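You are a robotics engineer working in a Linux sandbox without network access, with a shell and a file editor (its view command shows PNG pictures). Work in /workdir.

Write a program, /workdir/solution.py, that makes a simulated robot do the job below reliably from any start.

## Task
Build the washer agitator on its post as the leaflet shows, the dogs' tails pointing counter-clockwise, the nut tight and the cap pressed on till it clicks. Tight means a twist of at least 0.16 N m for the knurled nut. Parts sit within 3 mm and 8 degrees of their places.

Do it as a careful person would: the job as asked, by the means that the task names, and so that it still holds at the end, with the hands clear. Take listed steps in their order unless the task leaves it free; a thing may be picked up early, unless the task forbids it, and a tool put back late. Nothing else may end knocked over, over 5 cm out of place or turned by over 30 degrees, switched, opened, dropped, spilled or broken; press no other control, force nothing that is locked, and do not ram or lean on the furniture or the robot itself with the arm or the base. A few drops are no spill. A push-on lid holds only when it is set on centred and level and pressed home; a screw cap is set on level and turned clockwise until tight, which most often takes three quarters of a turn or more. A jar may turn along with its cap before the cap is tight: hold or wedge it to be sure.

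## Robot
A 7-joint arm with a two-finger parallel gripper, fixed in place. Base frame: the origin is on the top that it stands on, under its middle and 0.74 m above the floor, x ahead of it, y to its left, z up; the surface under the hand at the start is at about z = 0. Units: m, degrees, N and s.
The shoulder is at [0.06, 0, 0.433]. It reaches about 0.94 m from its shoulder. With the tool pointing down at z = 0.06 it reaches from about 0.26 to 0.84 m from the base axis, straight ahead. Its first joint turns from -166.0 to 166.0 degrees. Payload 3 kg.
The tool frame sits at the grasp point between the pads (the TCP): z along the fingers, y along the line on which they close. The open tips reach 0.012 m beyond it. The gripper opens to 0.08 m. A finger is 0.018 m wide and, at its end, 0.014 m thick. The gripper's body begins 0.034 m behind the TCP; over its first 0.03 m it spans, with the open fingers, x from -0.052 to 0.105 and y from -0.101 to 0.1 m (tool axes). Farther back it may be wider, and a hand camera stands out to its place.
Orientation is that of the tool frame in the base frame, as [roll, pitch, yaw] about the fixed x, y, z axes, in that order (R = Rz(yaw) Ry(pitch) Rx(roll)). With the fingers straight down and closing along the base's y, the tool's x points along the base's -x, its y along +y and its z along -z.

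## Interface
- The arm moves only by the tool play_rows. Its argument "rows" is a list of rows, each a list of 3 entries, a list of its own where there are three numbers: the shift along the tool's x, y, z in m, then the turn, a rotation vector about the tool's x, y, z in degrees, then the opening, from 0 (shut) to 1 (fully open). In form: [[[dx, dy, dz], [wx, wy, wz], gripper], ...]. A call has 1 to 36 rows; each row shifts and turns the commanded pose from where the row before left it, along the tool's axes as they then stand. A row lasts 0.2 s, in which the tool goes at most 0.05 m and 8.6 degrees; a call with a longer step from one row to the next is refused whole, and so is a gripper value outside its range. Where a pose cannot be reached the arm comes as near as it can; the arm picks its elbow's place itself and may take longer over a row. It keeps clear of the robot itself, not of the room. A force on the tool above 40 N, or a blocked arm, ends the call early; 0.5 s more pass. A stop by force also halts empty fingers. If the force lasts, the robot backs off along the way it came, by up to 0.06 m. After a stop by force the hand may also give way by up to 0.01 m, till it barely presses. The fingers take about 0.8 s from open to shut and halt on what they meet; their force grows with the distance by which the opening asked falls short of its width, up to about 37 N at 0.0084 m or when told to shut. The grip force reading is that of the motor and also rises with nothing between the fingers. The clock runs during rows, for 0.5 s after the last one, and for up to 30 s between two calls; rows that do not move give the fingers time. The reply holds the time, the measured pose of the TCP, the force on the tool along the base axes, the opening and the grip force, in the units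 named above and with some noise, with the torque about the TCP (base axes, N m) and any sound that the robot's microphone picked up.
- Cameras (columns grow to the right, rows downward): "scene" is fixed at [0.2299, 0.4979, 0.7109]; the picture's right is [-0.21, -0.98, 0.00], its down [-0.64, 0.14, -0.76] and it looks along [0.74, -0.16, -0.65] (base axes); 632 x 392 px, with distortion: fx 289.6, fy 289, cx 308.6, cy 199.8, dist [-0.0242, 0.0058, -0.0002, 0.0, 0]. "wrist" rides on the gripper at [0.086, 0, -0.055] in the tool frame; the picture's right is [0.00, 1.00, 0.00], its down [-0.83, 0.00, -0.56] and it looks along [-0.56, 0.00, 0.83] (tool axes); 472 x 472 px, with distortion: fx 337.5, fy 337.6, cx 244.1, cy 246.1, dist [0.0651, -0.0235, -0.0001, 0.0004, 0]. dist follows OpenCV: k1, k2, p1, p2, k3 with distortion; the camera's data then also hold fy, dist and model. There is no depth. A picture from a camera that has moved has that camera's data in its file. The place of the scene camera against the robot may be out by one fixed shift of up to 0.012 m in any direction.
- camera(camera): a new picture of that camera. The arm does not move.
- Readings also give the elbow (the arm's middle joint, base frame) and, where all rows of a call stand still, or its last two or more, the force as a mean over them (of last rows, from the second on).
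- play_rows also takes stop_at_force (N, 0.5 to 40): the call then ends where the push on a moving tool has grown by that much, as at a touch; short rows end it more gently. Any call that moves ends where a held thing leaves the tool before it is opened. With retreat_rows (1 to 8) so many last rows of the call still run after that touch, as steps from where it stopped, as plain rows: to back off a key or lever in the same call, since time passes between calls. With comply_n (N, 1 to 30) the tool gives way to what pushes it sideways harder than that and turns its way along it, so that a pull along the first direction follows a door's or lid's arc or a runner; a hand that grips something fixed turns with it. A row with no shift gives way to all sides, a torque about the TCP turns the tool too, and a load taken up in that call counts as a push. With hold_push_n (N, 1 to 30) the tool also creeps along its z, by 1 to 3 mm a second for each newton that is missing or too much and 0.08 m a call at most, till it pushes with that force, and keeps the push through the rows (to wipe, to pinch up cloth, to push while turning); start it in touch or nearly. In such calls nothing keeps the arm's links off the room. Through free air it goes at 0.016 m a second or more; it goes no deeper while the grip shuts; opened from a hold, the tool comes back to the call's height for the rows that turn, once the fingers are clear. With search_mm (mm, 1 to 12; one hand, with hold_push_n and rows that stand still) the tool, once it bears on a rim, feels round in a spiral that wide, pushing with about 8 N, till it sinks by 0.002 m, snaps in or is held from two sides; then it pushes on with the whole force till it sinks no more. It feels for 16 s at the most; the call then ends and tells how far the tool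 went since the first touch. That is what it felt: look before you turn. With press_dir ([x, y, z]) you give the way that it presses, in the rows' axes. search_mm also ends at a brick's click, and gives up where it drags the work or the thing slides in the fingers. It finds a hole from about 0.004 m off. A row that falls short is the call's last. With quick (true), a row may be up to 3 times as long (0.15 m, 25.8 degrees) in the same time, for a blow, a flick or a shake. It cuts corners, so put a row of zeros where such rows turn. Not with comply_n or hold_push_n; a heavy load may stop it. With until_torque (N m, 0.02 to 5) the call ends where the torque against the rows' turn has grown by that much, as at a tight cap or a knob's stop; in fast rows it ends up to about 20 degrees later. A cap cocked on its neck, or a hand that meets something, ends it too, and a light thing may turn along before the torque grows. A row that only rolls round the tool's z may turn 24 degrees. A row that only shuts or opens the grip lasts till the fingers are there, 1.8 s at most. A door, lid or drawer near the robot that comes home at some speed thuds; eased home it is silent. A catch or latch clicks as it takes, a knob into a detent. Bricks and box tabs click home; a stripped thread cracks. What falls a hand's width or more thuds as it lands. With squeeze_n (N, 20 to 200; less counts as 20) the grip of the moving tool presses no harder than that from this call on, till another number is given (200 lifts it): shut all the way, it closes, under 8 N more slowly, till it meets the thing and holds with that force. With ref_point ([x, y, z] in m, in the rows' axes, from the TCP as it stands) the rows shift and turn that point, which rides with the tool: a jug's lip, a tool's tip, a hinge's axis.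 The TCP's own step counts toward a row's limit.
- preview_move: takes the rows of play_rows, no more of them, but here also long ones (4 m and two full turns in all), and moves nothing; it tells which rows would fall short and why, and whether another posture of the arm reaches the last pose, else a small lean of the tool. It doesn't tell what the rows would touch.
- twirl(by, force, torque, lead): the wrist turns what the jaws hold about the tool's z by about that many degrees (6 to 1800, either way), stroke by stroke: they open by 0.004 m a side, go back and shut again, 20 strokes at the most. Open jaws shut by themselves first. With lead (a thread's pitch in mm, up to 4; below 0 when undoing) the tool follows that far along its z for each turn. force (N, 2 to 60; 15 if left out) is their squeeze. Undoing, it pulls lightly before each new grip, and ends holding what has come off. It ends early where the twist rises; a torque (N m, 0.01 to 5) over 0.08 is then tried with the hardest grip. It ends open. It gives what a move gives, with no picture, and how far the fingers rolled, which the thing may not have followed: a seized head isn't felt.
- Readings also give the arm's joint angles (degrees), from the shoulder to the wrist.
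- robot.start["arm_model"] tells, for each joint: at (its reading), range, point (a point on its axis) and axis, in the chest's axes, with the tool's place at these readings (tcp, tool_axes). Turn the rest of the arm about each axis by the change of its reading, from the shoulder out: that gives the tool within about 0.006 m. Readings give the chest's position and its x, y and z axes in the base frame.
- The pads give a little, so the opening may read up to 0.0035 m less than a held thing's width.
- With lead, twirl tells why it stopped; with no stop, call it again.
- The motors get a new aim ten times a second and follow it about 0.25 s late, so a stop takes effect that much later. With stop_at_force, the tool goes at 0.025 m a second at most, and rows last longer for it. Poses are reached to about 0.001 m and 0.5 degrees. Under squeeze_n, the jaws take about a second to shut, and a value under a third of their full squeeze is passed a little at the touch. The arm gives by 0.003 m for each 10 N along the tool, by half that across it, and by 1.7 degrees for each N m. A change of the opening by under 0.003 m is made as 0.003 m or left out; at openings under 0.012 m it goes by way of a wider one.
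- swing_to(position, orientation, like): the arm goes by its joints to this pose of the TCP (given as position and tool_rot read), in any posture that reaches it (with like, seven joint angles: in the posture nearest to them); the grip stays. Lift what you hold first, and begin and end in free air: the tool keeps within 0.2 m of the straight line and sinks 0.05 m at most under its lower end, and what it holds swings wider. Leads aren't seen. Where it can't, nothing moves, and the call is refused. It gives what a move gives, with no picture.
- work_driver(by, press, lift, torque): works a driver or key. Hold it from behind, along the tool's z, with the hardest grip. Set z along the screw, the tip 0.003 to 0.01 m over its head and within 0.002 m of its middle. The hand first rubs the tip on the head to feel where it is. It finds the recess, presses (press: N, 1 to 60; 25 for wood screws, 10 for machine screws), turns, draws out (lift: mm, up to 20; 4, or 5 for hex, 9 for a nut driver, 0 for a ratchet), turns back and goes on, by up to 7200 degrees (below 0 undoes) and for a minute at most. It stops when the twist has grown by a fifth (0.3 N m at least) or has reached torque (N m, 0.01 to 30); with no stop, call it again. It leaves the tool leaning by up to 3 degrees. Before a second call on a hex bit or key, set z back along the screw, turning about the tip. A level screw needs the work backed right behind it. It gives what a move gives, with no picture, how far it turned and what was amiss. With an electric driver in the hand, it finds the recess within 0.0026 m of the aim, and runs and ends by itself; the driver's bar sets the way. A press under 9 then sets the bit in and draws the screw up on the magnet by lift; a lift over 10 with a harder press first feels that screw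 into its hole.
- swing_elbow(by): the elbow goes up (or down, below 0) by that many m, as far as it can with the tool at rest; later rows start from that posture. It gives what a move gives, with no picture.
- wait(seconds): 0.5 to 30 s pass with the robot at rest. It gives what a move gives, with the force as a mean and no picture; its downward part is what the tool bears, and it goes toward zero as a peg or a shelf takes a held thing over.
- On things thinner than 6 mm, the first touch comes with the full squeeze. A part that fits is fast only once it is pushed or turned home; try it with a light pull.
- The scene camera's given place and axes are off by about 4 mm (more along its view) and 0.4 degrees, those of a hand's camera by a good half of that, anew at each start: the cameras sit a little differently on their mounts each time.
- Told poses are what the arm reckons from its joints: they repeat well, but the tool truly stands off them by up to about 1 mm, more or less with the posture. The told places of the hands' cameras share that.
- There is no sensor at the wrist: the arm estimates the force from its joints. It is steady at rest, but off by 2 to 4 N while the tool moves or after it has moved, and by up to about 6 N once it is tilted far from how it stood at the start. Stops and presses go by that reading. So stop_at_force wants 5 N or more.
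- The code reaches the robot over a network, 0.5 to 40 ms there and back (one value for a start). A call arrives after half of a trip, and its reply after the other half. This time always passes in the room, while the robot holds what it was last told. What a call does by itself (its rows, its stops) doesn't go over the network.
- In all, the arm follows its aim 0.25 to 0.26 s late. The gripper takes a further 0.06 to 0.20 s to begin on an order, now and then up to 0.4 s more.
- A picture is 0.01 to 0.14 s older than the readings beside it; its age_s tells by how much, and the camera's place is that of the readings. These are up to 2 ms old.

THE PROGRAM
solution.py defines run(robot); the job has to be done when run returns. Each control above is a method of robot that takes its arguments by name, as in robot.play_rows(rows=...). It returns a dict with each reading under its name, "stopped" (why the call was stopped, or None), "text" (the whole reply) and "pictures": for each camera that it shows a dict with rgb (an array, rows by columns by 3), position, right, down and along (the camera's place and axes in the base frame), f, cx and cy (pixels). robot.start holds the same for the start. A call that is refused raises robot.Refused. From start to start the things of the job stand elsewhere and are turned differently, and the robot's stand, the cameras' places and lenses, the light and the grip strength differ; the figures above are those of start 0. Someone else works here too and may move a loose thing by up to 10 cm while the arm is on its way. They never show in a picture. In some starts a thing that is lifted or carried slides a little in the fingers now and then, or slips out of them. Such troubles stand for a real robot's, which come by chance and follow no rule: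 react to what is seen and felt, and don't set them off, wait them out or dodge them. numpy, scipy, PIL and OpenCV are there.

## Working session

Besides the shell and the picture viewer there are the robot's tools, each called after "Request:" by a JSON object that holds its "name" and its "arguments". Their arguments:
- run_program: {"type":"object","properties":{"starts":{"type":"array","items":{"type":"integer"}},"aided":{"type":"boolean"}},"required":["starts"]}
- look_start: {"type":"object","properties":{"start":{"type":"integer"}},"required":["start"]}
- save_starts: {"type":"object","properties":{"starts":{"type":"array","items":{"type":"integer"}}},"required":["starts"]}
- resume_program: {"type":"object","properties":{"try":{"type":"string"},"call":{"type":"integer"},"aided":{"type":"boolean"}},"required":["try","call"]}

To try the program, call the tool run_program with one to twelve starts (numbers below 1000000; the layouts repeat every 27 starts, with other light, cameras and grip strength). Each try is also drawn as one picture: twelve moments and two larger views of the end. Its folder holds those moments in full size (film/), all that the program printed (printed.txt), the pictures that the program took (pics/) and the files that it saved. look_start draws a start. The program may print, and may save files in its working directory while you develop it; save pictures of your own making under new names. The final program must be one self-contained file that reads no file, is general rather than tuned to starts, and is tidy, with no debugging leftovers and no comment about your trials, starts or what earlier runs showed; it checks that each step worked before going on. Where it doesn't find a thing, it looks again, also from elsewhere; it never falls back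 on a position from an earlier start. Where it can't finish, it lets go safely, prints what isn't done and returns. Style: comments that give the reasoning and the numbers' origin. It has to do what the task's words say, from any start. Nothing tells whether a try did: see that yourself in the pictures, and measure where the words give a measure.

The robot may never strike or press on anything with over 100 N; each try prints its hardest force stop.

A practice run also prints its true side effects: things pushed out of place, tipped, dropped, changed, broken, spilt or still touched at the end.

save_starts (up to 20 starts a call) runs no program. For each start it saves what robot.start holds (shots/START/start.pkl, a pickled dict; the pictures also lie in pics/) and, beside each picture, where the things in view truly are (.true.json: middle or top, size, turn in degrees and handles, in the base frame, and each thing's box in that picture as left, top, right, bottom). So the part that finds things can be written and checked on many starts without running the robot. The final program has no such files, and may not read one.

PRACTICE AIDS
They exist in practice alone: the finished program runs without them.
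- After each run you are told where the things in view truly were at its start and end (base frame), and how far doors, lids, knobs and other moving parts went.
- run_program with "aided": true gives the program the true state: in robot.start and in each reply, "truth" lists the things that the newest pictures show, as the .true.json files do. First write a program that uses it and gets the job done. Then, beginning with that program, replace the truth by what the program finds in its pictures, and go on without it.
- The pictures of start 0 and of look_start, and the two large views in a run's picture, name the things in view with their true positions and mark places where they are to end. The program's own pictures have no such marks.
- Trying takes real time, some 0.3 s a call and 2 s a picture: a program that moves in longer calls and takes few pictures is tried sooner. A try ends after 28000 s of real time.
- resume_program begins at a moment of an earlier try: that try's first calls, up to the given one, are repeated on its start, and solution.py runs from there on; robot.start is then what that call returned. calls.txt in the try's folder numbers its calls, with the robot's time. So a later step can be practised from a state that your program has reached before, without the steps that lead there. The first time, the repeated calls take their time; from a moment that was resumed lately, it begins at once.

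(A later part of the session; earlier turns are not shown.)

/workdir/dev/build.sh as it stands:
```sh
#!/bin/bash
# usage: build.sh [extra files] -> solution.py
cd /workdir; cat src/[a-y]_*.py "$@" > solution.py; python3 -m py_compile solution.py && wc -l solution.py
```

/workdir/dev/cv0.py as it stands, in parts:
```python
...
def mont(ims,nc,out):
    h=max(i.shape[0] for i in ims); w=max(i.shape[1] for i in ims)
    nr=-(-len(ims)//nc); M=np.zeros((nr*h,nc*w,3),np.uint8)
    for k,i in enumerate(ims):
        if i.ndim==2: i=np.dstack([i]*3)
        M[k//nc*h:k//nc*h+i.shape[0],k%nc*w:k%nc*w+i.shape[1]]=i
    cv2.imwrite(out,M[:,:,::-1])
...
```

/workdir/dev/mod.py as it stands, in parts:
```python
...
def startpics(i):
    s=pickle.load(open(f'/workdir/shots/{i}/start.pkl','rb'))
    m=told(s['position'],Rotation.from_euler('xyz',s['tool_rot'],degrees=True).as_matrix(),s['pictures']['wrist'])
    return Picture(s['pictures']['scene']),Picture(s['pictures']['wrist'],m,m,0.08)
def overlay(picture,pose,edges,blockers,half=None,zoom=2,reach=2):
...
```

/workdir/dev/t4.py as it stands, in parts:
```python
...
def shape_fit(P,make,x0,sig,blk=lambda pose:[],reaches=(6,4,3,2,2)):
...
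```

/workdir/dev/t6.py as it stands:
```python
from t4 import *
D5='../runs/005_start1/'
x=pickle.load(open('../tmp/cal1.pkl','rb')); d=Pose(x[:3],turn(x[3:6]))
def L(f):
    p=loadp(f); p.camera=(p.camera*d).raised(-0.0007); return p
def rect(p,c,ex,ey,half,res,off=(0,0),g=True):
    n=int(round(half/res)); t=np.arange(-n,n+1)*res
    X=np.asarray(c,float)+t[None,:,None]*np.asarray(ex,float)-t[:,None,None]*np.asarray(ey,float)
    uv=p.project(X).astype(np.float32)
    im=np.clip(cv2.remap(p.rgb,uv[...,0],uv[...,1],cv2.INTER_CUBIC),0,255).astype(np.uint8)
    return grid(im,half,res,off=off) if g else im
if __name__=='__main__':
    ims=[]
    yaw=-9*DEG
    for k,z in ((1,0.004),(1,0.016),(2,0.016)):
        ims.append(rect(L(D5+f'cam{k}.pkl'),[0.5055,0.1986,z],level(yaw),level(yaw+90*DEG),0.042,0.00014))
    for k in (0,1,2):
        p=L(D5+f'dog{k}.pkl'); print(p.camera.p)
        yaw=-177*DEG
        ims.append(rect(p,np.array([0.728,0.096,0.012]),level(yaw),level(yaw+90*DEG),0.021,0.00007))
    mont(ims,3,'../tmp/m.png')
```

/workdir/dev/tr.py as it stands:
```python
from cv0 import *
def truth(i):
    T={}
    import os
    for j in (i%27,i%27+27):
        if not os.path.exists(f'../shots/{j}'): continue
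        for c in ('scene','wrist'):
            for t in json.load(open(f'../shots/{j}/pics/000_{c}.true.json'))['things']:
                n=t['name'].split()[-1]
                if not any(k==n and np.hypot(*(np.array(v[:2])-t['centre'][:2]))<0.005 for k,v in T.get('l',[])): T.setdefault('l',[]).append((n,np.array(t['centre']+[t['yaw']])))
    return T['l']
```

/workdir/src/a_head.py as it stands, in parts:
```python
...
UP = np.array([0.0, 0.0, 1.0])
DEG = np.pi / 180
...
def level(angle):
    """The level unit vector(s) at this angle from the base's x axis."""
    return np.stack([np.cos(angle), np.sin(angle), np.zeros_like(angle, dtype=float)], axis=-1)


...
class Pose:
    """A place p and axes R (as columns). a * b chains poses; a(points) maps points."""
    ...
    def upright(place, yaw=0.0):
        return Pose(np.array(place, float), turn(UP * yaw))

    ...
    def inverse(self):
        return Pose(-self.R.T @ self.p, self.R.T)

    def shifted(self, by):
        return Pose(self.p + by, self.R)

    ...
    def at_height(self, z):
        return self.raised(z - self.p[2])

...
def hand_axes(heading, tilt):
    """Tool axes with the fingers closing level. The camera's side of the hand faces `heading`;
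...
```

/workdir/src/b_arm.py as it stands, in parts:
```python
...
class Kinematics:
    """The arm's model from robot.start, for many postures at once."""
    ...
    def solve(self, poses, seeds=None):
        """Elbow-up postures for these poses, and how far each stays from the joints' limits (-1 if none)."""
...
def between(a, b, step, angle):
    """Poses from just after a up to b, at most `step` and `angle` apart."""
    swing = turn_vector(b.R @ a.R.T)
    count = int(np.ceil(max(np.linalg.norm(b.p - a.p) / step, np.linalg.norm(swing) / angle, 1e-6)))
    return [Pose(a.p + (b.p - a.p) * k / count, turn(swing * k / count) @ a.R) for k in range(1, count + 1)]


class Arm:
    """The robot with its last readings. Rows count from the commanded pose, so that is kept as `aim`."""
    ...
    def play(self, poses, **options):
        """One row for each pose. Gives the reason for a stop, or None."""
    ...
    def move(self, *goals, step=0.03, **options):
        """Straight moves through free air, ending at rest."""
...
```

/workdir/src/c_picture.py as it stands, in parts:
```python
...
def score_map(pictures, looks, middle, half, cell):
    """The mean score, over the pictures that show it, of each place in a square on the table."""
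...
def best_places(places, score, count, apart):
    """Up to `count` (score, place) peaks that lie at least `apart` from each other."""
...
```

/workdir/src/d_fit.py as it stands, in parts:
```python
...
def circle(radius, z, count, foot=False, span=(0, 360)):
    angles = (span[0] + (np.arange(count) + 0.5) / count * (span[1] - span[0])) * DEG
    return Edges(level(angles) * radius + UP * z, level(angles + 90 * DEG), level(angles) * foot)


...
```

View /workdir/tmp/m.png

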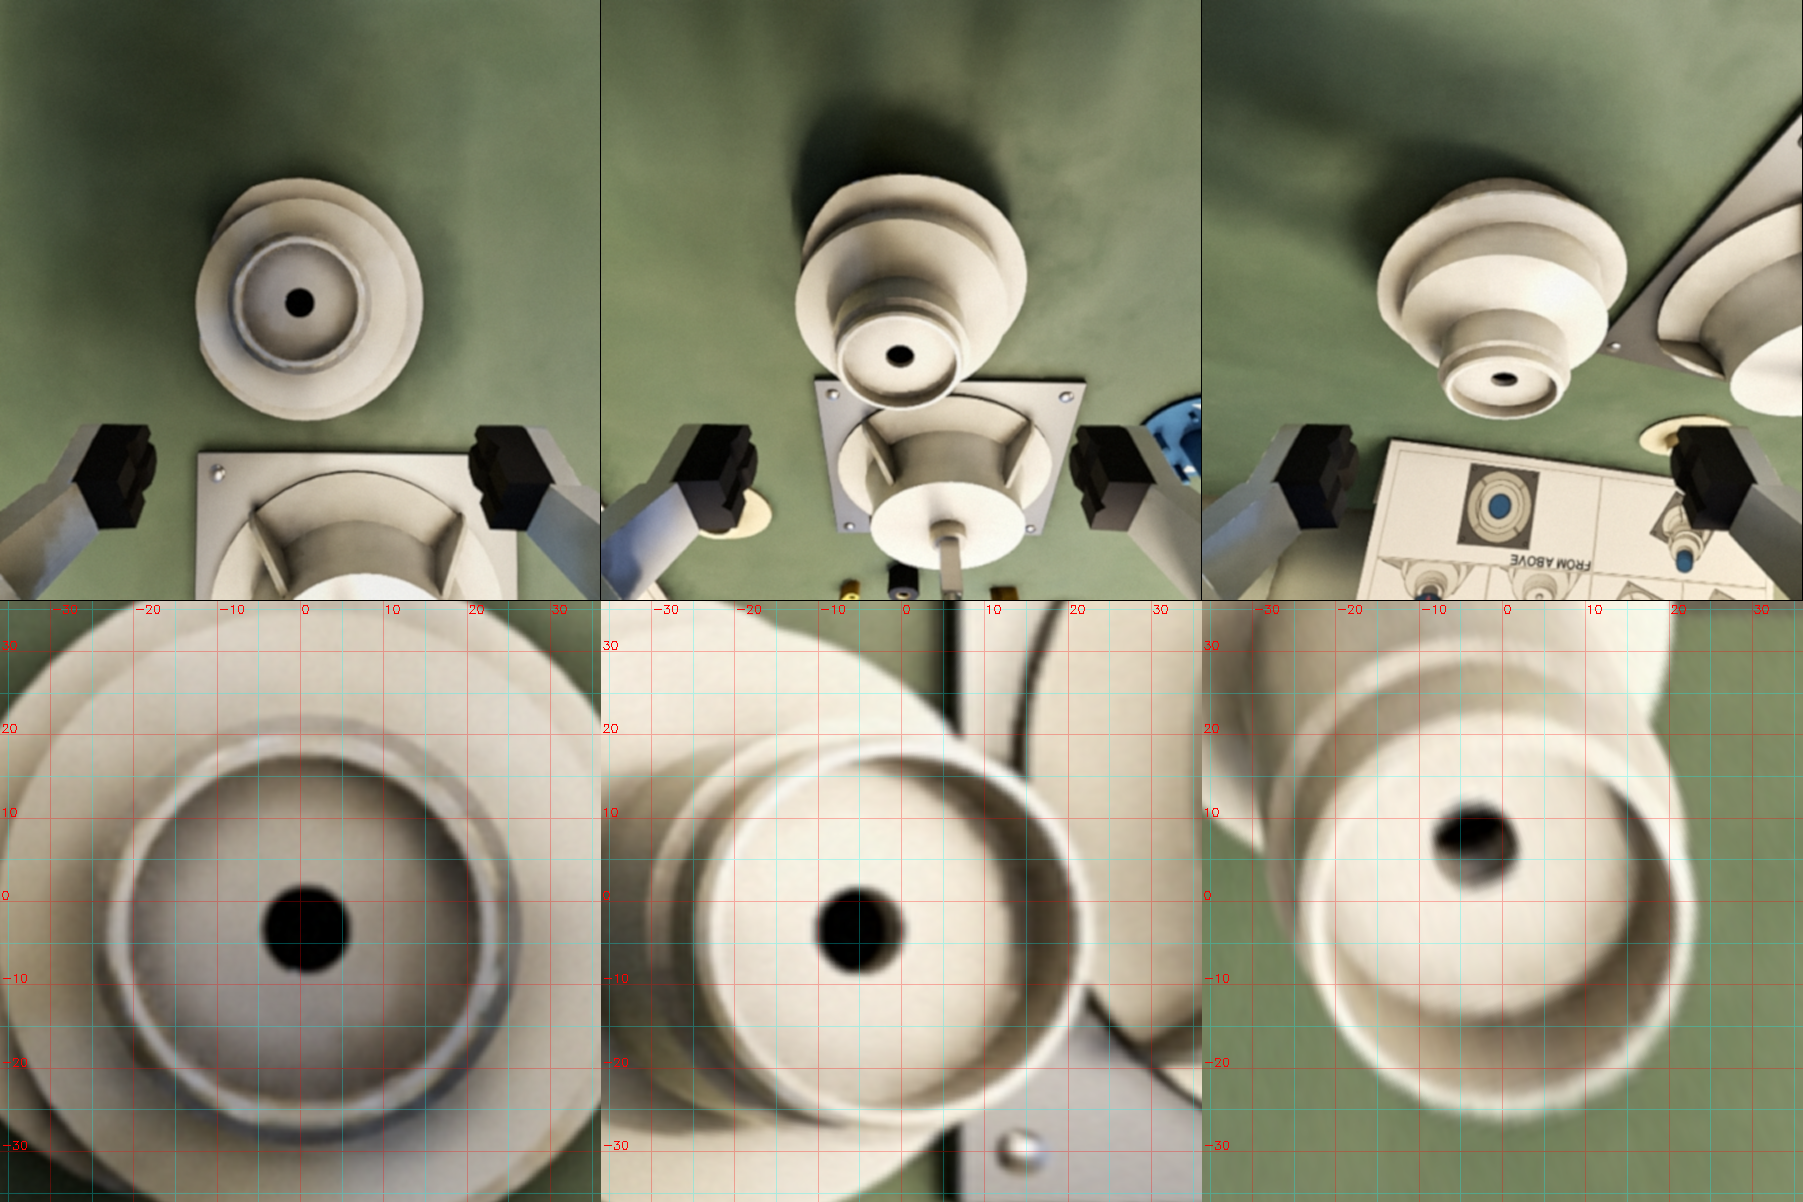

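```bash
cd /workdir/dev; cat > t9.py <<'EOF'
from t6 import *
ims=[]
def part(name,ks,c,circs,blk=lambda pose:[],half=110):
    Q=[L(D5+f'{name}{k}.pkl') for k in ks]
    def mk(x):
        es=[circle(x[2+2*i],x[3+2*i],60,foot=len(cc)>2) for i,cc in enumerate(circs)]
        return sum(es[1:],es[0]),Pose.upright([x[0],x[1],0]),[p.camera for p in Q]
    x=shape_fit(Q,mk,list(c)+[v for cc in circs for v in cc[:2]],[0.002]*(2+2*len(circs)),blk,(3,3,2,2,2)); print(name,(x*1000).round(2))
    e,pose,_=mk(x)
    for q in Q: ims.append(overlay(q,pose,e,blk(pose),half=half,zoom=280/half))
part('auger',(0,1,2),(0.377,0.0017),[(0.0055,0.074),(0.021,0.082),(0.023,0.082),(0.046,0.051),(0.026,0.075)],lambda p:[(p,0.0255,0.05,0.073)])
part('cap',(0,1,2),(0.3808,0.219),[(0.0275,0.0235),(0.0275,0,1)],half=80)
mont(ims,3,'../tmp/m.png')
EOF
python3 t9.py
```

```text
med res 0.1816043366360636
auger [376.96   1.5    5.09  75.5   21.29  80.96  23.47  81.5   45.78  49.81  27.05  75.18]
med res 0.2415381859991031
cap [380.81 218.92  27.43  23.48  27.89   0.37]
```

View /workdir/tmp/m.png

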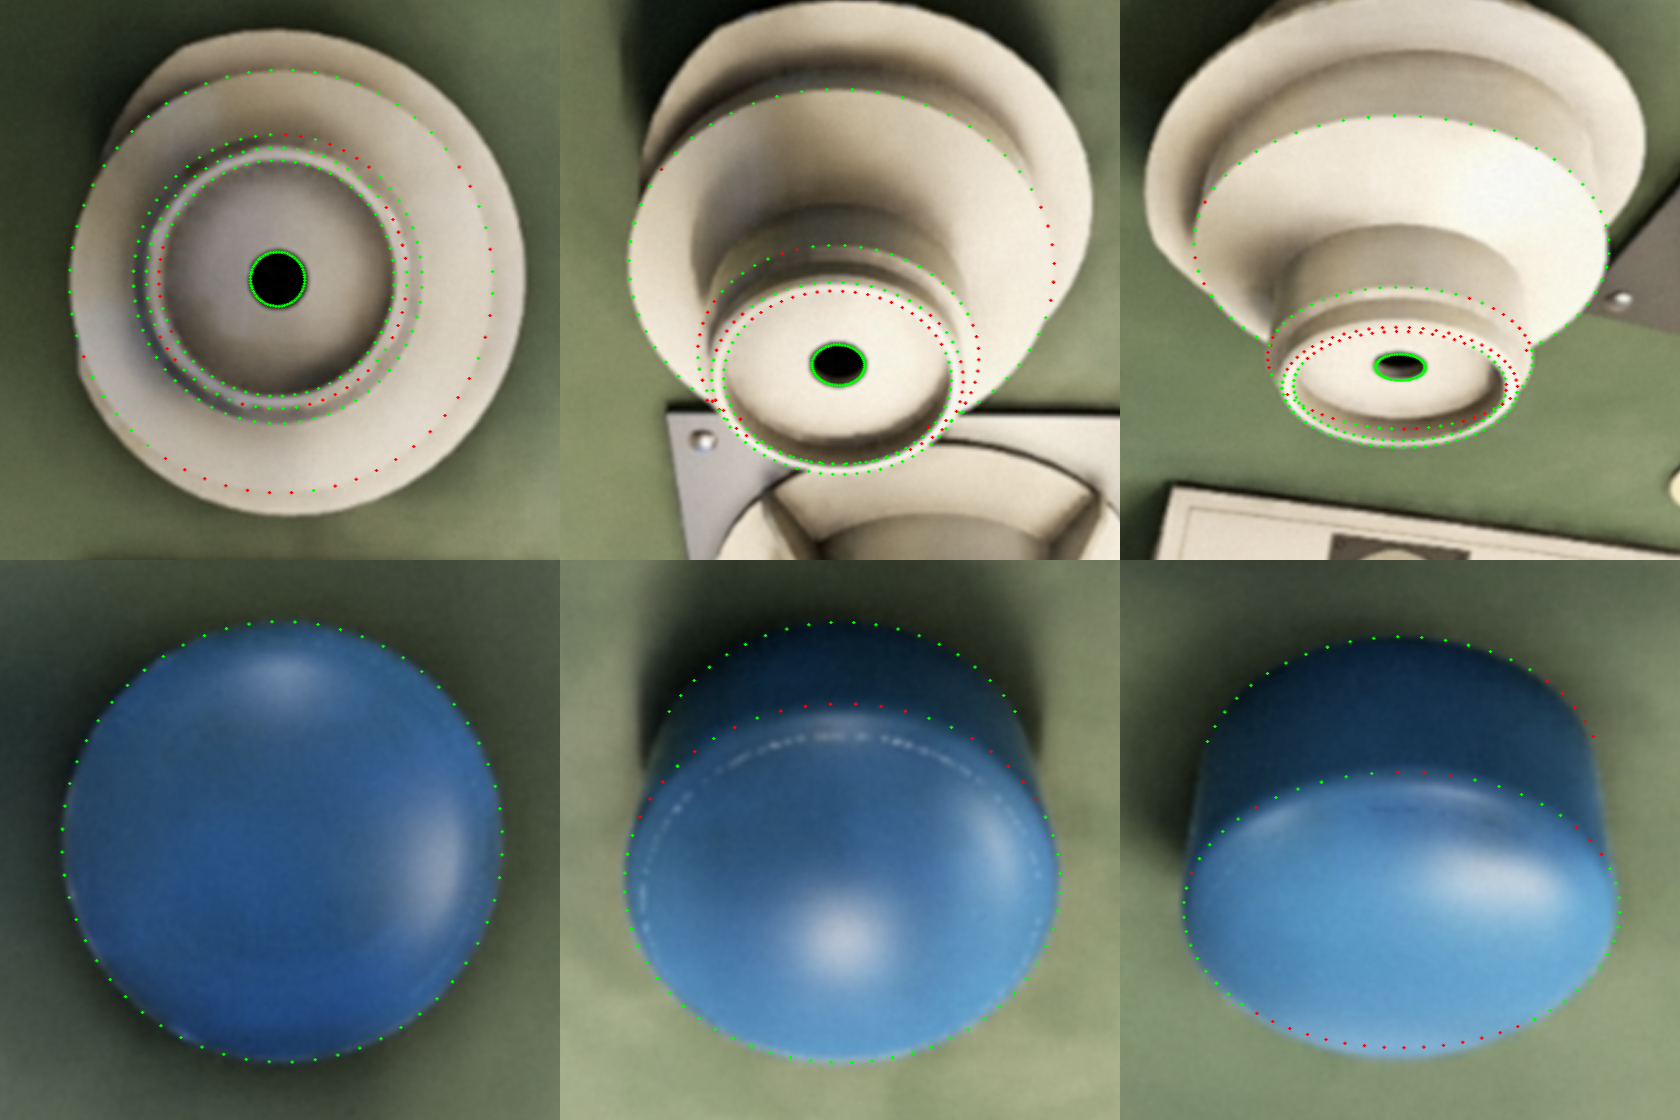

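```bash
cd /workdir; cat > dev/e8.py <<'EOF'
import pickle
np.set_printoptions(precision=4,suppress=True,linewidth=170)
def run(robot):
    a=Arm(robot)
    B=np.array([0.5405,0.0296,0])
    def probe(tilt,off,y,low):
        R=hand_axes(180*DEG,tilt*DEG)
        top=Pose(B+np.array([off,-y,0.17]),R)
        a.move(a.aim.at_height(0.17),top,top.at_height(0.135 if abs(off)>0.02 or tilt==0 else 0.15))
        s=a.play(between(a.aim,top.at_height(low),0.005,1),stop_at_force=5)
        tip=a.pose.inverse()(B+UP*0.142)
        print(tilt,off,y,'stop' if s else 'free',(tip*1000).round(1),a.force.round(1),round(a.pose.p[2],4))
    for off in (0,0.012,0.018,0.022,0.026,0.03,0.036,0.045,0.06,0.075,0.09,-0.018,-0.026,-0.034,-0.045):
        probe(0,off,0,0.068)
    for tilt in (30,35,40,45,50):
        probe(tilt,0,0,0.0675)
    for tilt,off in ((0,0.029),(10,0.029),(20,0.029),(45,0.029)):
        probe(tilt,off,0.007,0.07)
    a.move(a.aim.at_height(0.2))
EOF
dev/build.sh dev/e8.py
```

```text
653 solution.py
```

Request:
{"name": "run_program", "arguments": {"starts": [1], "aided": true}}

```text
start 1: the program crashed; ended at 20 s after 9 calls; force stops 2, the hardest at 40 N; side effects: none; picture: runs/011_start1/film.png
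truly, at the start (base frame, m): bearing ring middle [0.779, 0.159, 0.005], turned 9.0 degrees; ratchet cam middle [0.505, 0.199, 0.017], turned -9.0 degrees; ratchet dog middle [0.887, 0.116, 0.006], turned 137.0 degrees; ratchet dog middle [0.728, 0.096, 0.006], turned -177.0 degrees; ratchet dog middle [0.831, 0.047, 0.006], turned 39.0 degrees; ratchet dog middle [0.725, -0.052, 0.006], turned -120.0 degrees; dog keeper middle [0.597, -0.145, 0.008], turned 66.0 degrees; spiral auger middle [0.378, 0.007, 0.041], turned -111.0 degrees; knurled nut middle [0.696, 0.0, 0.01], turned 126.0 degrees; agitator cap middle [0.38, 0.219, 0.016], turned -161.0 degrees; leaflet middle [0.565, -0.328, 0.133], turned -178.0 degrees
truly, at the end (base frame, m): bearing ring middle [0.779, 0.159, 0.005], turned 9.0 degrees; ratchet cam middle [0.505, 0.199, 0.017], turned -9.0 degrees; ratchet dog middle [0.887, 0.116, 0.006], turned 137.0 degrees; ratchet dog middle [0.728, 0.096, 0.006], turned -177.0 degrees; ratchet dog middle [0.831, 0.047, 0.006], turned 39.0 degrees; ratchet dog middle [0.725, -0.052, 0.006], turned -120.0 degrees; dog keeper middle [0.597, -0.145, 0.008], turned 66.0 degrees; spiral auger middle [0.378, 0.007, 0.041], turned -111.0 degrees; knurled nut middle [0.696, 0.0, 0.01], turned 126.0 degrees; agitator cap middle [0.38, 0.219, 0.016], turned -161.0 degrees; leaflet middle [0.565, -0.328, 0.133], turned -178.0 degrees
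0 0 0 stop [  0.   -0.4 -33. ] [ 1.  -1.1 -0.9] 0.109
0 0.012 0 stop [ 12.3   0.2 -34. ] [ 0.7 -1.1 -0.5] 0.108
0 0.018 0 stop [ 18.2  -0.3 -34.9] [1.5 0.4 1.1] 0.1071
0 0.022 0 stop [ 22.9  -0.1 -66.3] [ 0.6 -1.  -0.3] 0.0756
Traceback (most recent call last):
  File "solution.py", line 648, in run
    probe(0,off,0,0.068)
    ~~~~~^^^^^^^^^^^^^^^
  File "solution.py", line 643, in probe
    a.move(a.aim.at_height(0.17),top,top.at_height(0.135 if abs(off)>0.02 or tilt==0 else 0.15))
    ~~~~~~^^^^^^^^^^^^^^^^^^^^^^^^^^^^^^^^^^^^^^^^^^^^^^^^^^^^^^^^^^^^^^^^^^^^^^^^^^^^^^^^^^^^^^
  File "solution.py", line 301, in move
    raise Trouble(f"a move was cut short ({stopped or 'out of reach'})")
<run_path>.Trouble: a move was cut short (stopped in row 2: the force on the tool passed its limit at 40 N (the readings are from after the stop); the commanded pose is now the measured one)
```

```bash
cd /workdir; cat runs/011_start1/calls.txt | cut -c1-260; ls runs/011_start1 runs/011_start1/film
```

```text
1 3.7 s play_rows
2 5.6 s play_rows
3 7.8 s play_rows
4 9.7 s play_rows
5 11.8 s play_rows
6 13.9 s play_rows
7 16.0 s play_rows
8 19.4 s play_rows
9 20.2 s play_rows
runs/011_start1:
calls.txt
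film
film.png
pics
printed.txt
solution.py

runs/011_start1/film:
00_0s.png
01_0s.png
02_6s.png
03_6s.png
04_6s.png
05_12s.png
06_12s.png
07_19s.png
08_19s.png
09_19s.png
10_20s.png
11_20s.png
```

View /workdir/runs/011_start1/film.png

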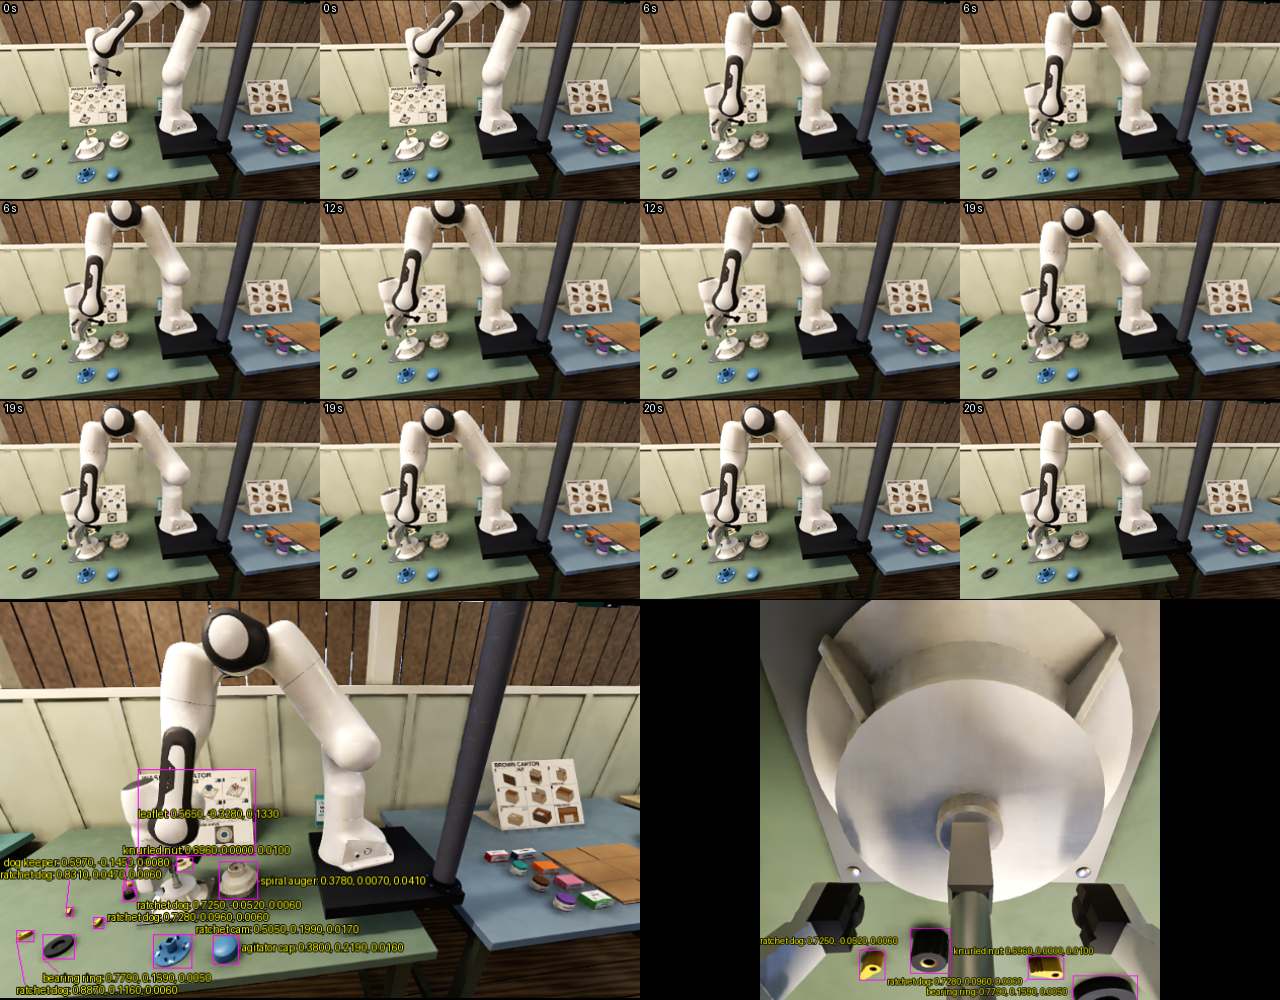

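```bash
cd /workdir; cat > dev/e8.py <<'EOF'
import pickle
np.set_printoptions(precision=4,suppress=True,linewidth=170)
def run(robot):
    a=Arm(robot)
    B=np.array([0.5405,0.0296,0])
    def probe(tilt,off,y,low):
        R=hand_axes(180*DEG,tilt*DEG)
        top=Pose(B+np.array([off,-y,0.17]),R)
        a.move(a.aim.at_height(0.17),top,top.at_height(0.14))
        s=a.play(between(a.aim,top.at_height(low),0.005,1),stop_at_force=5)
        tip=a.pose.inverse()(B+UP*0.142)
        print(tilt,off,y,'stop' if s else 'free',(tip*1000).round(1),a.force.round(1),round(a.pose.p[2],4))
        a.move(a.aim.shifted(np.array([0.004*np.sign(off+1e-4),0,0.002])),step=0.002)
        a.move(a.aim.at_height(0.14),step=0.01)
    for off in (0.026,0.03,0.036,0.045,0.06,0.075,0.09,-0.026,-0.034,-0.045):
        probe(0,off,0,0.068)
    for tilt in (50,45,40,35,30):
        probe(tilt,0,0,0.0675)
    for tilt,off in ((0,0.029),(10,0.029),(20,0.029),(45,0.029)):
        probe(tilt,off,0.007,0.07)
    a.move(a.aim.at_height(0.2))
EOF
dev/build.sh dev/e8.py
```

```text
655 solution.py
```

Request:
{"name": "run_program", "arguments": {"starts": [1], "aided": true}}

```text
start 1: the program crashed; ended at 71 s after 31 calls; force stops 0; side effects: none; picture: runs/012_start1/film.png
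truly, at the start (base frame, m): bearing ring middle [0.779, 0.159, 0.005], turned 9.0 degrees; ratchet cam middle [0.505, 0.199, 0.017], turned -9.0 degrees; ratchet dog middle [0.887, 0.116, 0.006], turned 137.0 degrees; ratchet dog middle [0.728, 0.096, 0.006], turned -177.0 degrees; ratchet dog middle [0.831, 0.047, 0.006], turned 39.0 degrees; ratchet dog middle [0.725, -0.052, 0.006], turned -120.0 degrees; dog keeper middle [0.597, -0.145, 0.008], turned 66.0 degrees; spiral auger middle [0.378, 0.007, 0.041], turned -111.0 degrees; knurled nut middle [0.696, 0.0, 0.01], turned 126.0 degrees; agitator cap middle [0.38, 0.219, 0.016], turned -161.0 degrees; leaflet middle [0.565, -0.328, 0.133], turned -178.0 degrees
truly, at the end (base frame, m): bearing ring middle [0.779, 0.159, 0.005], turned 9.0 degrees; ratchet cam middle [0.505, 0.199, 0.017], turned -9.0 degrees; ratchet dog middle [0.887, 0.116, 0.006], turned 137.0 degrees; ratchet dog middle [0.728, 0.096, 0.006], turned -177.0 degrees; ratchet dog middle [0.831, 0.047, 0.006], turned 39.0 degrees; ratchet dog middle [0.725, -0.052, 0.006], turned -120.0 degrees; dog keeper middle [0.597, -0.145, 0.008], turned 66.0 degrees; spiral auger middle [0.378, 0.007, 0.041], turned -111.0 degrees; knurled nut middle [0.696, 0.0, 0.01], turned 126.0 degrees; agitator cap middle [0.38, 0.219, 0.016], turned -161.0 degrees; leaflet middle [0.565, -0.328, 0.133], turned -178.0 degrees
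0 0.026 0 free [ 26.2  -0.2 -74.6] [ 1.5 -1.3 -0.5] 0.0674
0 0.03 0 free [ 29.8  -0.2 -74.2] [2.3 0.4 1.4] 0.0678
0 0.036 0 free [ 36.1   0.  -73.5] [ 1.  -0.3  1.8] 0.0685
0 0.045 0 free [ 44.8   0.2 -73.7] [ 2.2 -1.2  0.7] 0.0683
0 0.06 0 free [ 59.4   0.4 -73.5] [ 2.3 -0.5  0.7] 0.0685
0 0.075 0 stop [ 74.7   0.1 -60.5] [ 1.8 -1.8  2.1] 0.0814
0 0.09 0 stop [ 90.1  -0.1 -50.1] [ 0.5 -0.9  1.7] 0.0914
0 -0.026 0 free [-25.6  -0.  -74.7] [ 0.9 -0.8  1.5] 0.0671
Traceback (most recent call last):
  File "solution.py", line 650, in run
    probe(0,off,0,0.068)
    ~~~~~^^^^^^^^^^^^^^^
  File "solution.py", line 647, in probe
    a.move(a.aim.shifted(np.array([0.004*np.sign(off+1e-4),0,0.002])),step=0.002)
    ~~~~~~^^^^^^^^^^^^^^^^^^^^^^^^^^^^^^^^^^^^^^^^^^^^^^^^^^^^^^^^^^^^^^^^^^^^^^^
  File "solution.py", line 301, in move
    raise Trouble(f"a move was cut short ({stopped or 'out of reach'})")
<run_path>.Trouble: a move was cut short (out of reach)
```

```bash
cd /workdir/dev; cat > t10.py <<'EOF'
from mod import *
s=pickle.load(open('../shots/1/start.pkl','rb')); K=Kinematics(s); print(np.degrees(K.low),np.degrees(K.high))
for z,tilt in ((0.018,42),(0.018,25),(0.018,12),(0.08,12),(0.08,25),(0.16,42)):
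    print('z',z,'tilt',tilt,' (q5/q6) by heading rel. azimuth 0,20,45,70,90,135,180')
    for r in ((0.15,0.2,0.25,0.3,0.4,0.5,0.6,0.7,0.76,0.8,0.83,0.85) if z<0.05 else (0.33,0.4,0.48,0.55)):
        P=[Pose(np.array([0.06+r,0,z]),hand_axes(h*DEG,tilt*DEG)) for h in (0,20,45,70,90,135,180)]
        q,sl=K.solve(P); q=np.degrees(q)
        print(r,' '.join(f'{a[4]:5.0f}/{a[5]:3.0f}({b/DEG:2.0f})' if b>0 else '      --     ' for a,b in zip(q,sl)))
EOF
python3 t10.py
```

```text
[-164.  -99. -164.    6. -164.  -33. -209.] [164.  99. 164. 174. 164. 179. 119.]
z 0.018 tilt 42  (q5/q6) by heading rel. azimuth 0,20,45,70,90,135,180
0.15       --            --        124/ 54(10)   107/ 43(14)    92/ 38(16)    54/ 29(17)    -0/ 23(16)
0.2       --            --        128/ 55(13)   107/ 44(17)    89/ 39(20)    46/ 33(22)    -0/ 31(23)
0.25       --            --            --        105/ 43(22)    85/ 40(24)    40/ 37(29)    -0/ 38(30)
0.3       --            --            --        103/ 42(27)    81/ 40(30)    36/ 42(36)    -0/ 44(39)
0.4       --            --            --         96/ 40(39)    73/ 42(43)    30/ 52(52)     0/ 57(50)
0.5       --            --            --         87/ 39(51)    64/ 46(49)    27/ 63(44)     0/ 71(40)
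0.6       --            --            --         76/ 40(44)    56/ 51(41)    24/ 77(29)     0/ 92(20)
0.7     0/-28( 5)       --            --         64/ 44(32)    48/ 60(26)       --            --     
0.76     0/-18(15)       --            --         56/ 50(21)       --            --            --     
0.8     0/-10(17)       --            --            --            --            --            --     
0.83     0/ -2(10)       --            --            --            --            --            --     
0.85       --            --            --            --            --            --            --     
z 0.018 tilt 25  (q5/q6) by heading rel. azimuth 0,20,45,70,90,135,180
0.15       --            --            --        133/ 34(12)   121/ 29(14)    96/ 17(16)    -0/ -3( 6)
0.2       --            --            --        129/ 31(17)   114/ 26(18)    80/ 17(19)    -0/  5(12)
0.25       --            --            --        123/ 28(22)   106/ 25(23)    64/ 19(22)     0/ 13(19)
0.3       --            --            --        116/ 25(28)    97/ 24(28)    51/ 21(28)     0/ 20(27)
0.4       --            --            --         99/ 22(39)    77/ 24(40)    34/ 30(42)     0/ 33(44)
0.5     0/-33( 0)       --            --         79/ 22(53)    59/ 28(53)    25/ 40(50)     0/ 46(49)
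0.6     0/-19(14)       --            --         60/ 26(45)    45/ 35(44)    20/ 53(40)     0/ 60(37)
0.7     0/ -4(29)       --            --         43/ 34(34)    35/ 46(31)    16/ 73(18)       --     
0.76    -0/  6(28)       --            --         35/ 43(23)    28/ 59(14)       --            --     
0.8    -0/ 14(20)       --            --            --            --            --            --     
0.83    -0/ 25(10)       --            --            --            --            --            --     
0.85       --            --            --            --            --            --            --     
z 0.018 tilt 12  (q5/q6) by heading rel. azimuth 0,20,45,70,90,135,180
0.15       --            --            --        153/ 25(11)   147/ 21(16)   140/ 11(20)    -0/-28( 2)
0.2       --            --            --        149/ 19(15)   139/ 16(22)   124/  7(23)    -0/-17( 7)
0.25       --            --            --        140/ 14(24)   127/ 12(26)   102/  4(26)     0/ -8(13)
0.3       --            --            --        128/ 10(32)   112/ 10(31)    75/  5(27)     0/ -1(19)
0.4     0/-26( 7)    -4/-25( 7)       --         94/  7(40)    76/  9(38)    37/ 12(36)     0/ 13(35)
0.5     0/-12(21)    -0/-11( 5)       --         56/ 10(43)    45/ 14(47)    21/ 23(53)     0/ 26(53)
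0.6    -0/  1(29)       --            --         33/ 18(40)    28/ 24(46)    14/ 35(44)     0/ 39(43)
0.7    -0/ 16(29)       --            --         21/ 31(28)    19/ 38(33)    10/ 52(29)     0/ 57(27)
0.76     0/ 27(27)     8/ 28( 2)       --         16/ 43(22)    15/ 52(19)       --            --     
0.8     0/ 38(15)     6/ 40( 4)       --            --            --            --            --     
0.83       --            --            --            --            --            --            --     
0.85       --            --            --            --            --            --            --     
z 0.08 tilt 12  (q5/q6) by heading rel. azimuth 0,20,45,70,90,135,180
0.33     0/-30( 3)    -2/-28( 5)       --        101/  9(25)    84/ 11(23)    45/ 12(20)     0/ 12(18)
0.4     0/-20(13)    -6/-18(10)       --         78/  9(31)    62/ 12(30)    28/ 17(30)     0/ 20(30)
0.48     0/ -9(24)       --            --         52/ 12(40)    42/ 17(41)    19/ 25(44)     0/ 29(45)
0.55    -0/ -1(29)       --            --         37/ 17(43)    31/ 23(53)    15/ 33(58)     0/ 37(57)
z 0.08 tilt 25  (q5/q6) by heading rel. azimuth 0,20,45,70,90,135,180
0.33       --            --            --        102/ 23(23)    80/ 25(23)    36/ 29(25)    -0/ 31(27)
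0.4       --            --            --         90/ 23(32)    69/ 26(32)    29/ 35(37)     0/ 39(39)
0.48     0/-31( 2)       --            --         76/ 23(43)    57/ 29(45)    24/ 42(52)     0/ 48(56)
0.55     0/-21(12)       --            --         63/ 25(54)    48/ 33(57)    21/ 50(54)     0/ 56(52)
z 0.16 tilt 42  (q5/q6) by heading rel. azimuth 0,20,45,70,90,135,180
0.33       --            --            --         85/ 42(14)    63/ 47(19)    27/ 58(30)    -0/ 63(36)
0.4       --            --            --         82/ 42(25)    61/ 48(30)    26/ 63(43)    -0/ 70(50)
0.48       --            --            --         77/ 42(38)    57/ 51(44)    25/ 70(60)    -0/ 78(61)
0.55       --            --            --         72/ 43(50)    54/ 54(57)    24/ 77(56)     0/ 88(51)
```

```bash
cd /workdir/dev; df -h /workdir | tail -1; cat > t11.py <<'EOF'
from mod import *
for i in range(27):
    s=pickle.load(open(f'../shots/{i}/start.pkl','rb'))
    sc,w=startpics(i if i!=16 else 16)
    pl,sm=score_map([sc,w],(("white", 0.0, 0.045, 0.050, 1), ("not table", 0.065, 0.082, 0.004, 2), ("table", 0.125, 0.150, 0.0, 2)),[0.4,0],0.8,0.005)
    r=np.hypot(pl[...,0]-.06,pl[...,1]); sm*=(r>0.2)&(r<0.8)&(pl[...,0]>-0.1)
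    pk=best_places(pl,sm,2,0.1); B=pk[0][1]
    T=truth(i); lf=[c for n,c in T if n=='leaflet']
    far=max(np.hypot(*(c[:2]-B[:2])) for n,c in T if n!='leaflet')
    out=f"{i} p{np.round(s['position'],2)} B{B[:2].round(2)} {pk[0][0]:.2f}/{pk[1][0]:.2f} far {far:.2f} n {len(T)}"
    if lf:
        c=lf[0]; n=level(np.radians(round(c[3]/45)*45-90)); 
        if n@(B-c[:3])<0: n=-n
        W=c[:3]-0.19*n
        out+=f" leaf{c[:2].round(2)} yaw {c[3]:.0f} wall-start {(np.array(s['position'])-W)@n:.2f} wall-base {(B-W)@n:.2f} wall-J1 {(np.array([.06,0,0])-W)@n:.2f} lat {np.cross(n,B-c[:3])[2]:.2f}"
    print(out)
EOF
python3 t11.py
```

```text
/dev/vda        252G  1.7G   80G   3% /
0 p[0.48 0.04 0.43] B[0.54 0.13] 0.57/0.20 far 0.32 n 11 leaf[ 0.56 -0.23] yaw -178 wall-start 0.46 wall-base 0.55 wall-J1 0.42 lat 0.02
1 p[ 0.44 -0.08  0.35] B[0.54 0.02] 0.44/0.17 far 0.36 n 11 leaf[ 0.56 -0.33] yaw -178 wall-start 0.44 wall-base 0.54 wall-J1 0.52 lat 0.03
2 p[0.47 0.09 0.39] B[0.49 0.24] 0.56/0.12 far 0.36 n 10
3 p[0.39 0.28 0.43] B[0.43 0.26] 0.67/0.23 far 0.40 n 10
4 p[0.45 0.17 0.34] B[0.54 0.03] 0.72/0.15 far 0.34 n 11 leaf[ 0.55 -0.3 ] yaw -176 wall-start 0.66 wall-base 0.52 wall-J1 0.49 lat 0.02
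5 p[ 0.43 -0.2   0.42] B[ 0.51 -0.28] 0.83/0.28 far 0.46 n 11 leaf[0.61 0.05] yaw -3 wall-start 0.43 wall-base 0.52 wall-J1 0.24 lat -0.10
6 p[0.53 0.01 0.43] B[ 0.43 -0.32] 0.65/0.37 far 0.34 n 11 leaf[ 0.29 -0.58] yaw 129 wall-start 0.78 wall-base 0.48 wall-J1 0.44 lat 0.08
7 p[ 0.46 -0.17  0.42] B[ 0.49 -0.03] 0.42/0.20 far 0.39 n 11 leaf[ 0.55 -0.35] yaw 175 wall-start 0.37 wall-base 0.51 wall-J1 0.54 lat 0.06
8 p[0.33 0.29 0.33] B[0.22 0.41] 0.72/0.20 far 0.38 n 11 leaf[0.44 0.18] yaw -132 wall-start 0.35 wall-base 0.51 wall-J1 0.33 lat -0.01
9 p[ 0.54 -0.01  0.37] B[0.54 0.03] 0.85/0.34 far 0.36 n 11 leaf[ 0.57 -0.28] yaw 179 wall-start 0.46 wall-base 0.50 wall-J1 0.47 lat 0.03
10 p[ 0.55 -0.    0.34] B[ 0.44 -0.26] 0.63/0.12 far 0.34 n 10
11 p[0.41 0.26 0.41] B[0.49 0.13] 0.44/0.19 far 0.33 n 10
12 p[0.43 0.23 0.4 ] B[0.44 0.03] 0.73/0.16 far 0.33 n 11 leaf[ 0.43 -0.3 ] yaw -180 wall-start 0.72 wall-base 0.52 wall-J1 0.49 lat -0.01
13 p[ 0.46 -0.11  0.43] B[ 0.48 -0.02] 0.75/0.22 far 0.33 n 11 leaf[ 0.42 -0.35] yaw -170 wall-start 0.43 wall-base 0.52 wall-J1 0.54 lat -0.07
14 p[ 0.47 -0.13  0.32] B[0.5  0.03] 0.64/0.31 far 0.36 n 11 leaf[ 0.39 -0.32] yaw 175 wall-start 0.38 wall-base 0.54 wall-J1 0.51 lat -0.11
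15 p[ 0.4  -0.12  0.42] B[0.44 0.13] 0.73/0.19 far 0.40 n 11 leaf[ 0.56 -0.2 ] yaw -179 wall-start 0.27 wall-base 0.52 wall-J1 0.39 lat 0.12
16 p[0.47 0.31 0.33] B[0.43 0.02] 0.26/0.17 far 0.42 n 10
17 p[ 0.4  -0.18  0.4 ] B[0.48 0.14] 0.69/0.14 far 0.36 n 11 leaf[ 0.5  -0.21] yaw -171 wall-start 0.22 wall-base 0.54 wall-J1 0.40 lat 0.02
18 p[0.39 0.29 0.43] B[0.49 0.03] 0.84/0.18 far 0.36 n 10
19 p[0.18 0.33 0.4 ] B[0.5  0.13] 0.64/0.22 far 0.36 n 10
20 p[0.41 0.33 0.38] B[0.56 0.03] 0.56/0.31 far 0.36 n 10
21 p[ 0.42 -0.04  0.37] B[0.44 0.08] 0.77/0.23 far 0.31 n 11 leaf[ 0.42 -0.26] yaw 178 wall-start 0.41 wall-base 0.53 wall-J1 0.45 lat -0.02
22 p[0.47 0.3  0.33] B[0.43 0.27] 0.63/0.18 far 0.34 n 11 leaf[0.74 0.12] yaw -143 wall-start 0.50 wall-base 0.51 wall-J1 0.58 lat 0.12
23 p[0.05 0.52 0.34] B[0.29 0.47] 0.82/0.20 far 0.35 n 10
24 p[0.27 0.28 0.42] B[0.49 0.03] 0.66/0.20 far 0.41 n 10
25 p[ 0.47 -0.2   0.39] B[0.48 0.09] 0.81/0.21 far 0.38 n 11 leaf[ 0.53 -0.27] yaw 172 wall-start 0.27 wall-base 0.55 wall-J1 0.46 lat 0.05
26 p[0.51 0.11 0.32] B[0.54 0.13] 0.80/0.21 far 0.31 n 11 leaf[ 0.64 -0.22] yaw -179 wall-start 0.51 wall-base 0.54 wall-J1 0.41 lat 0.10
```

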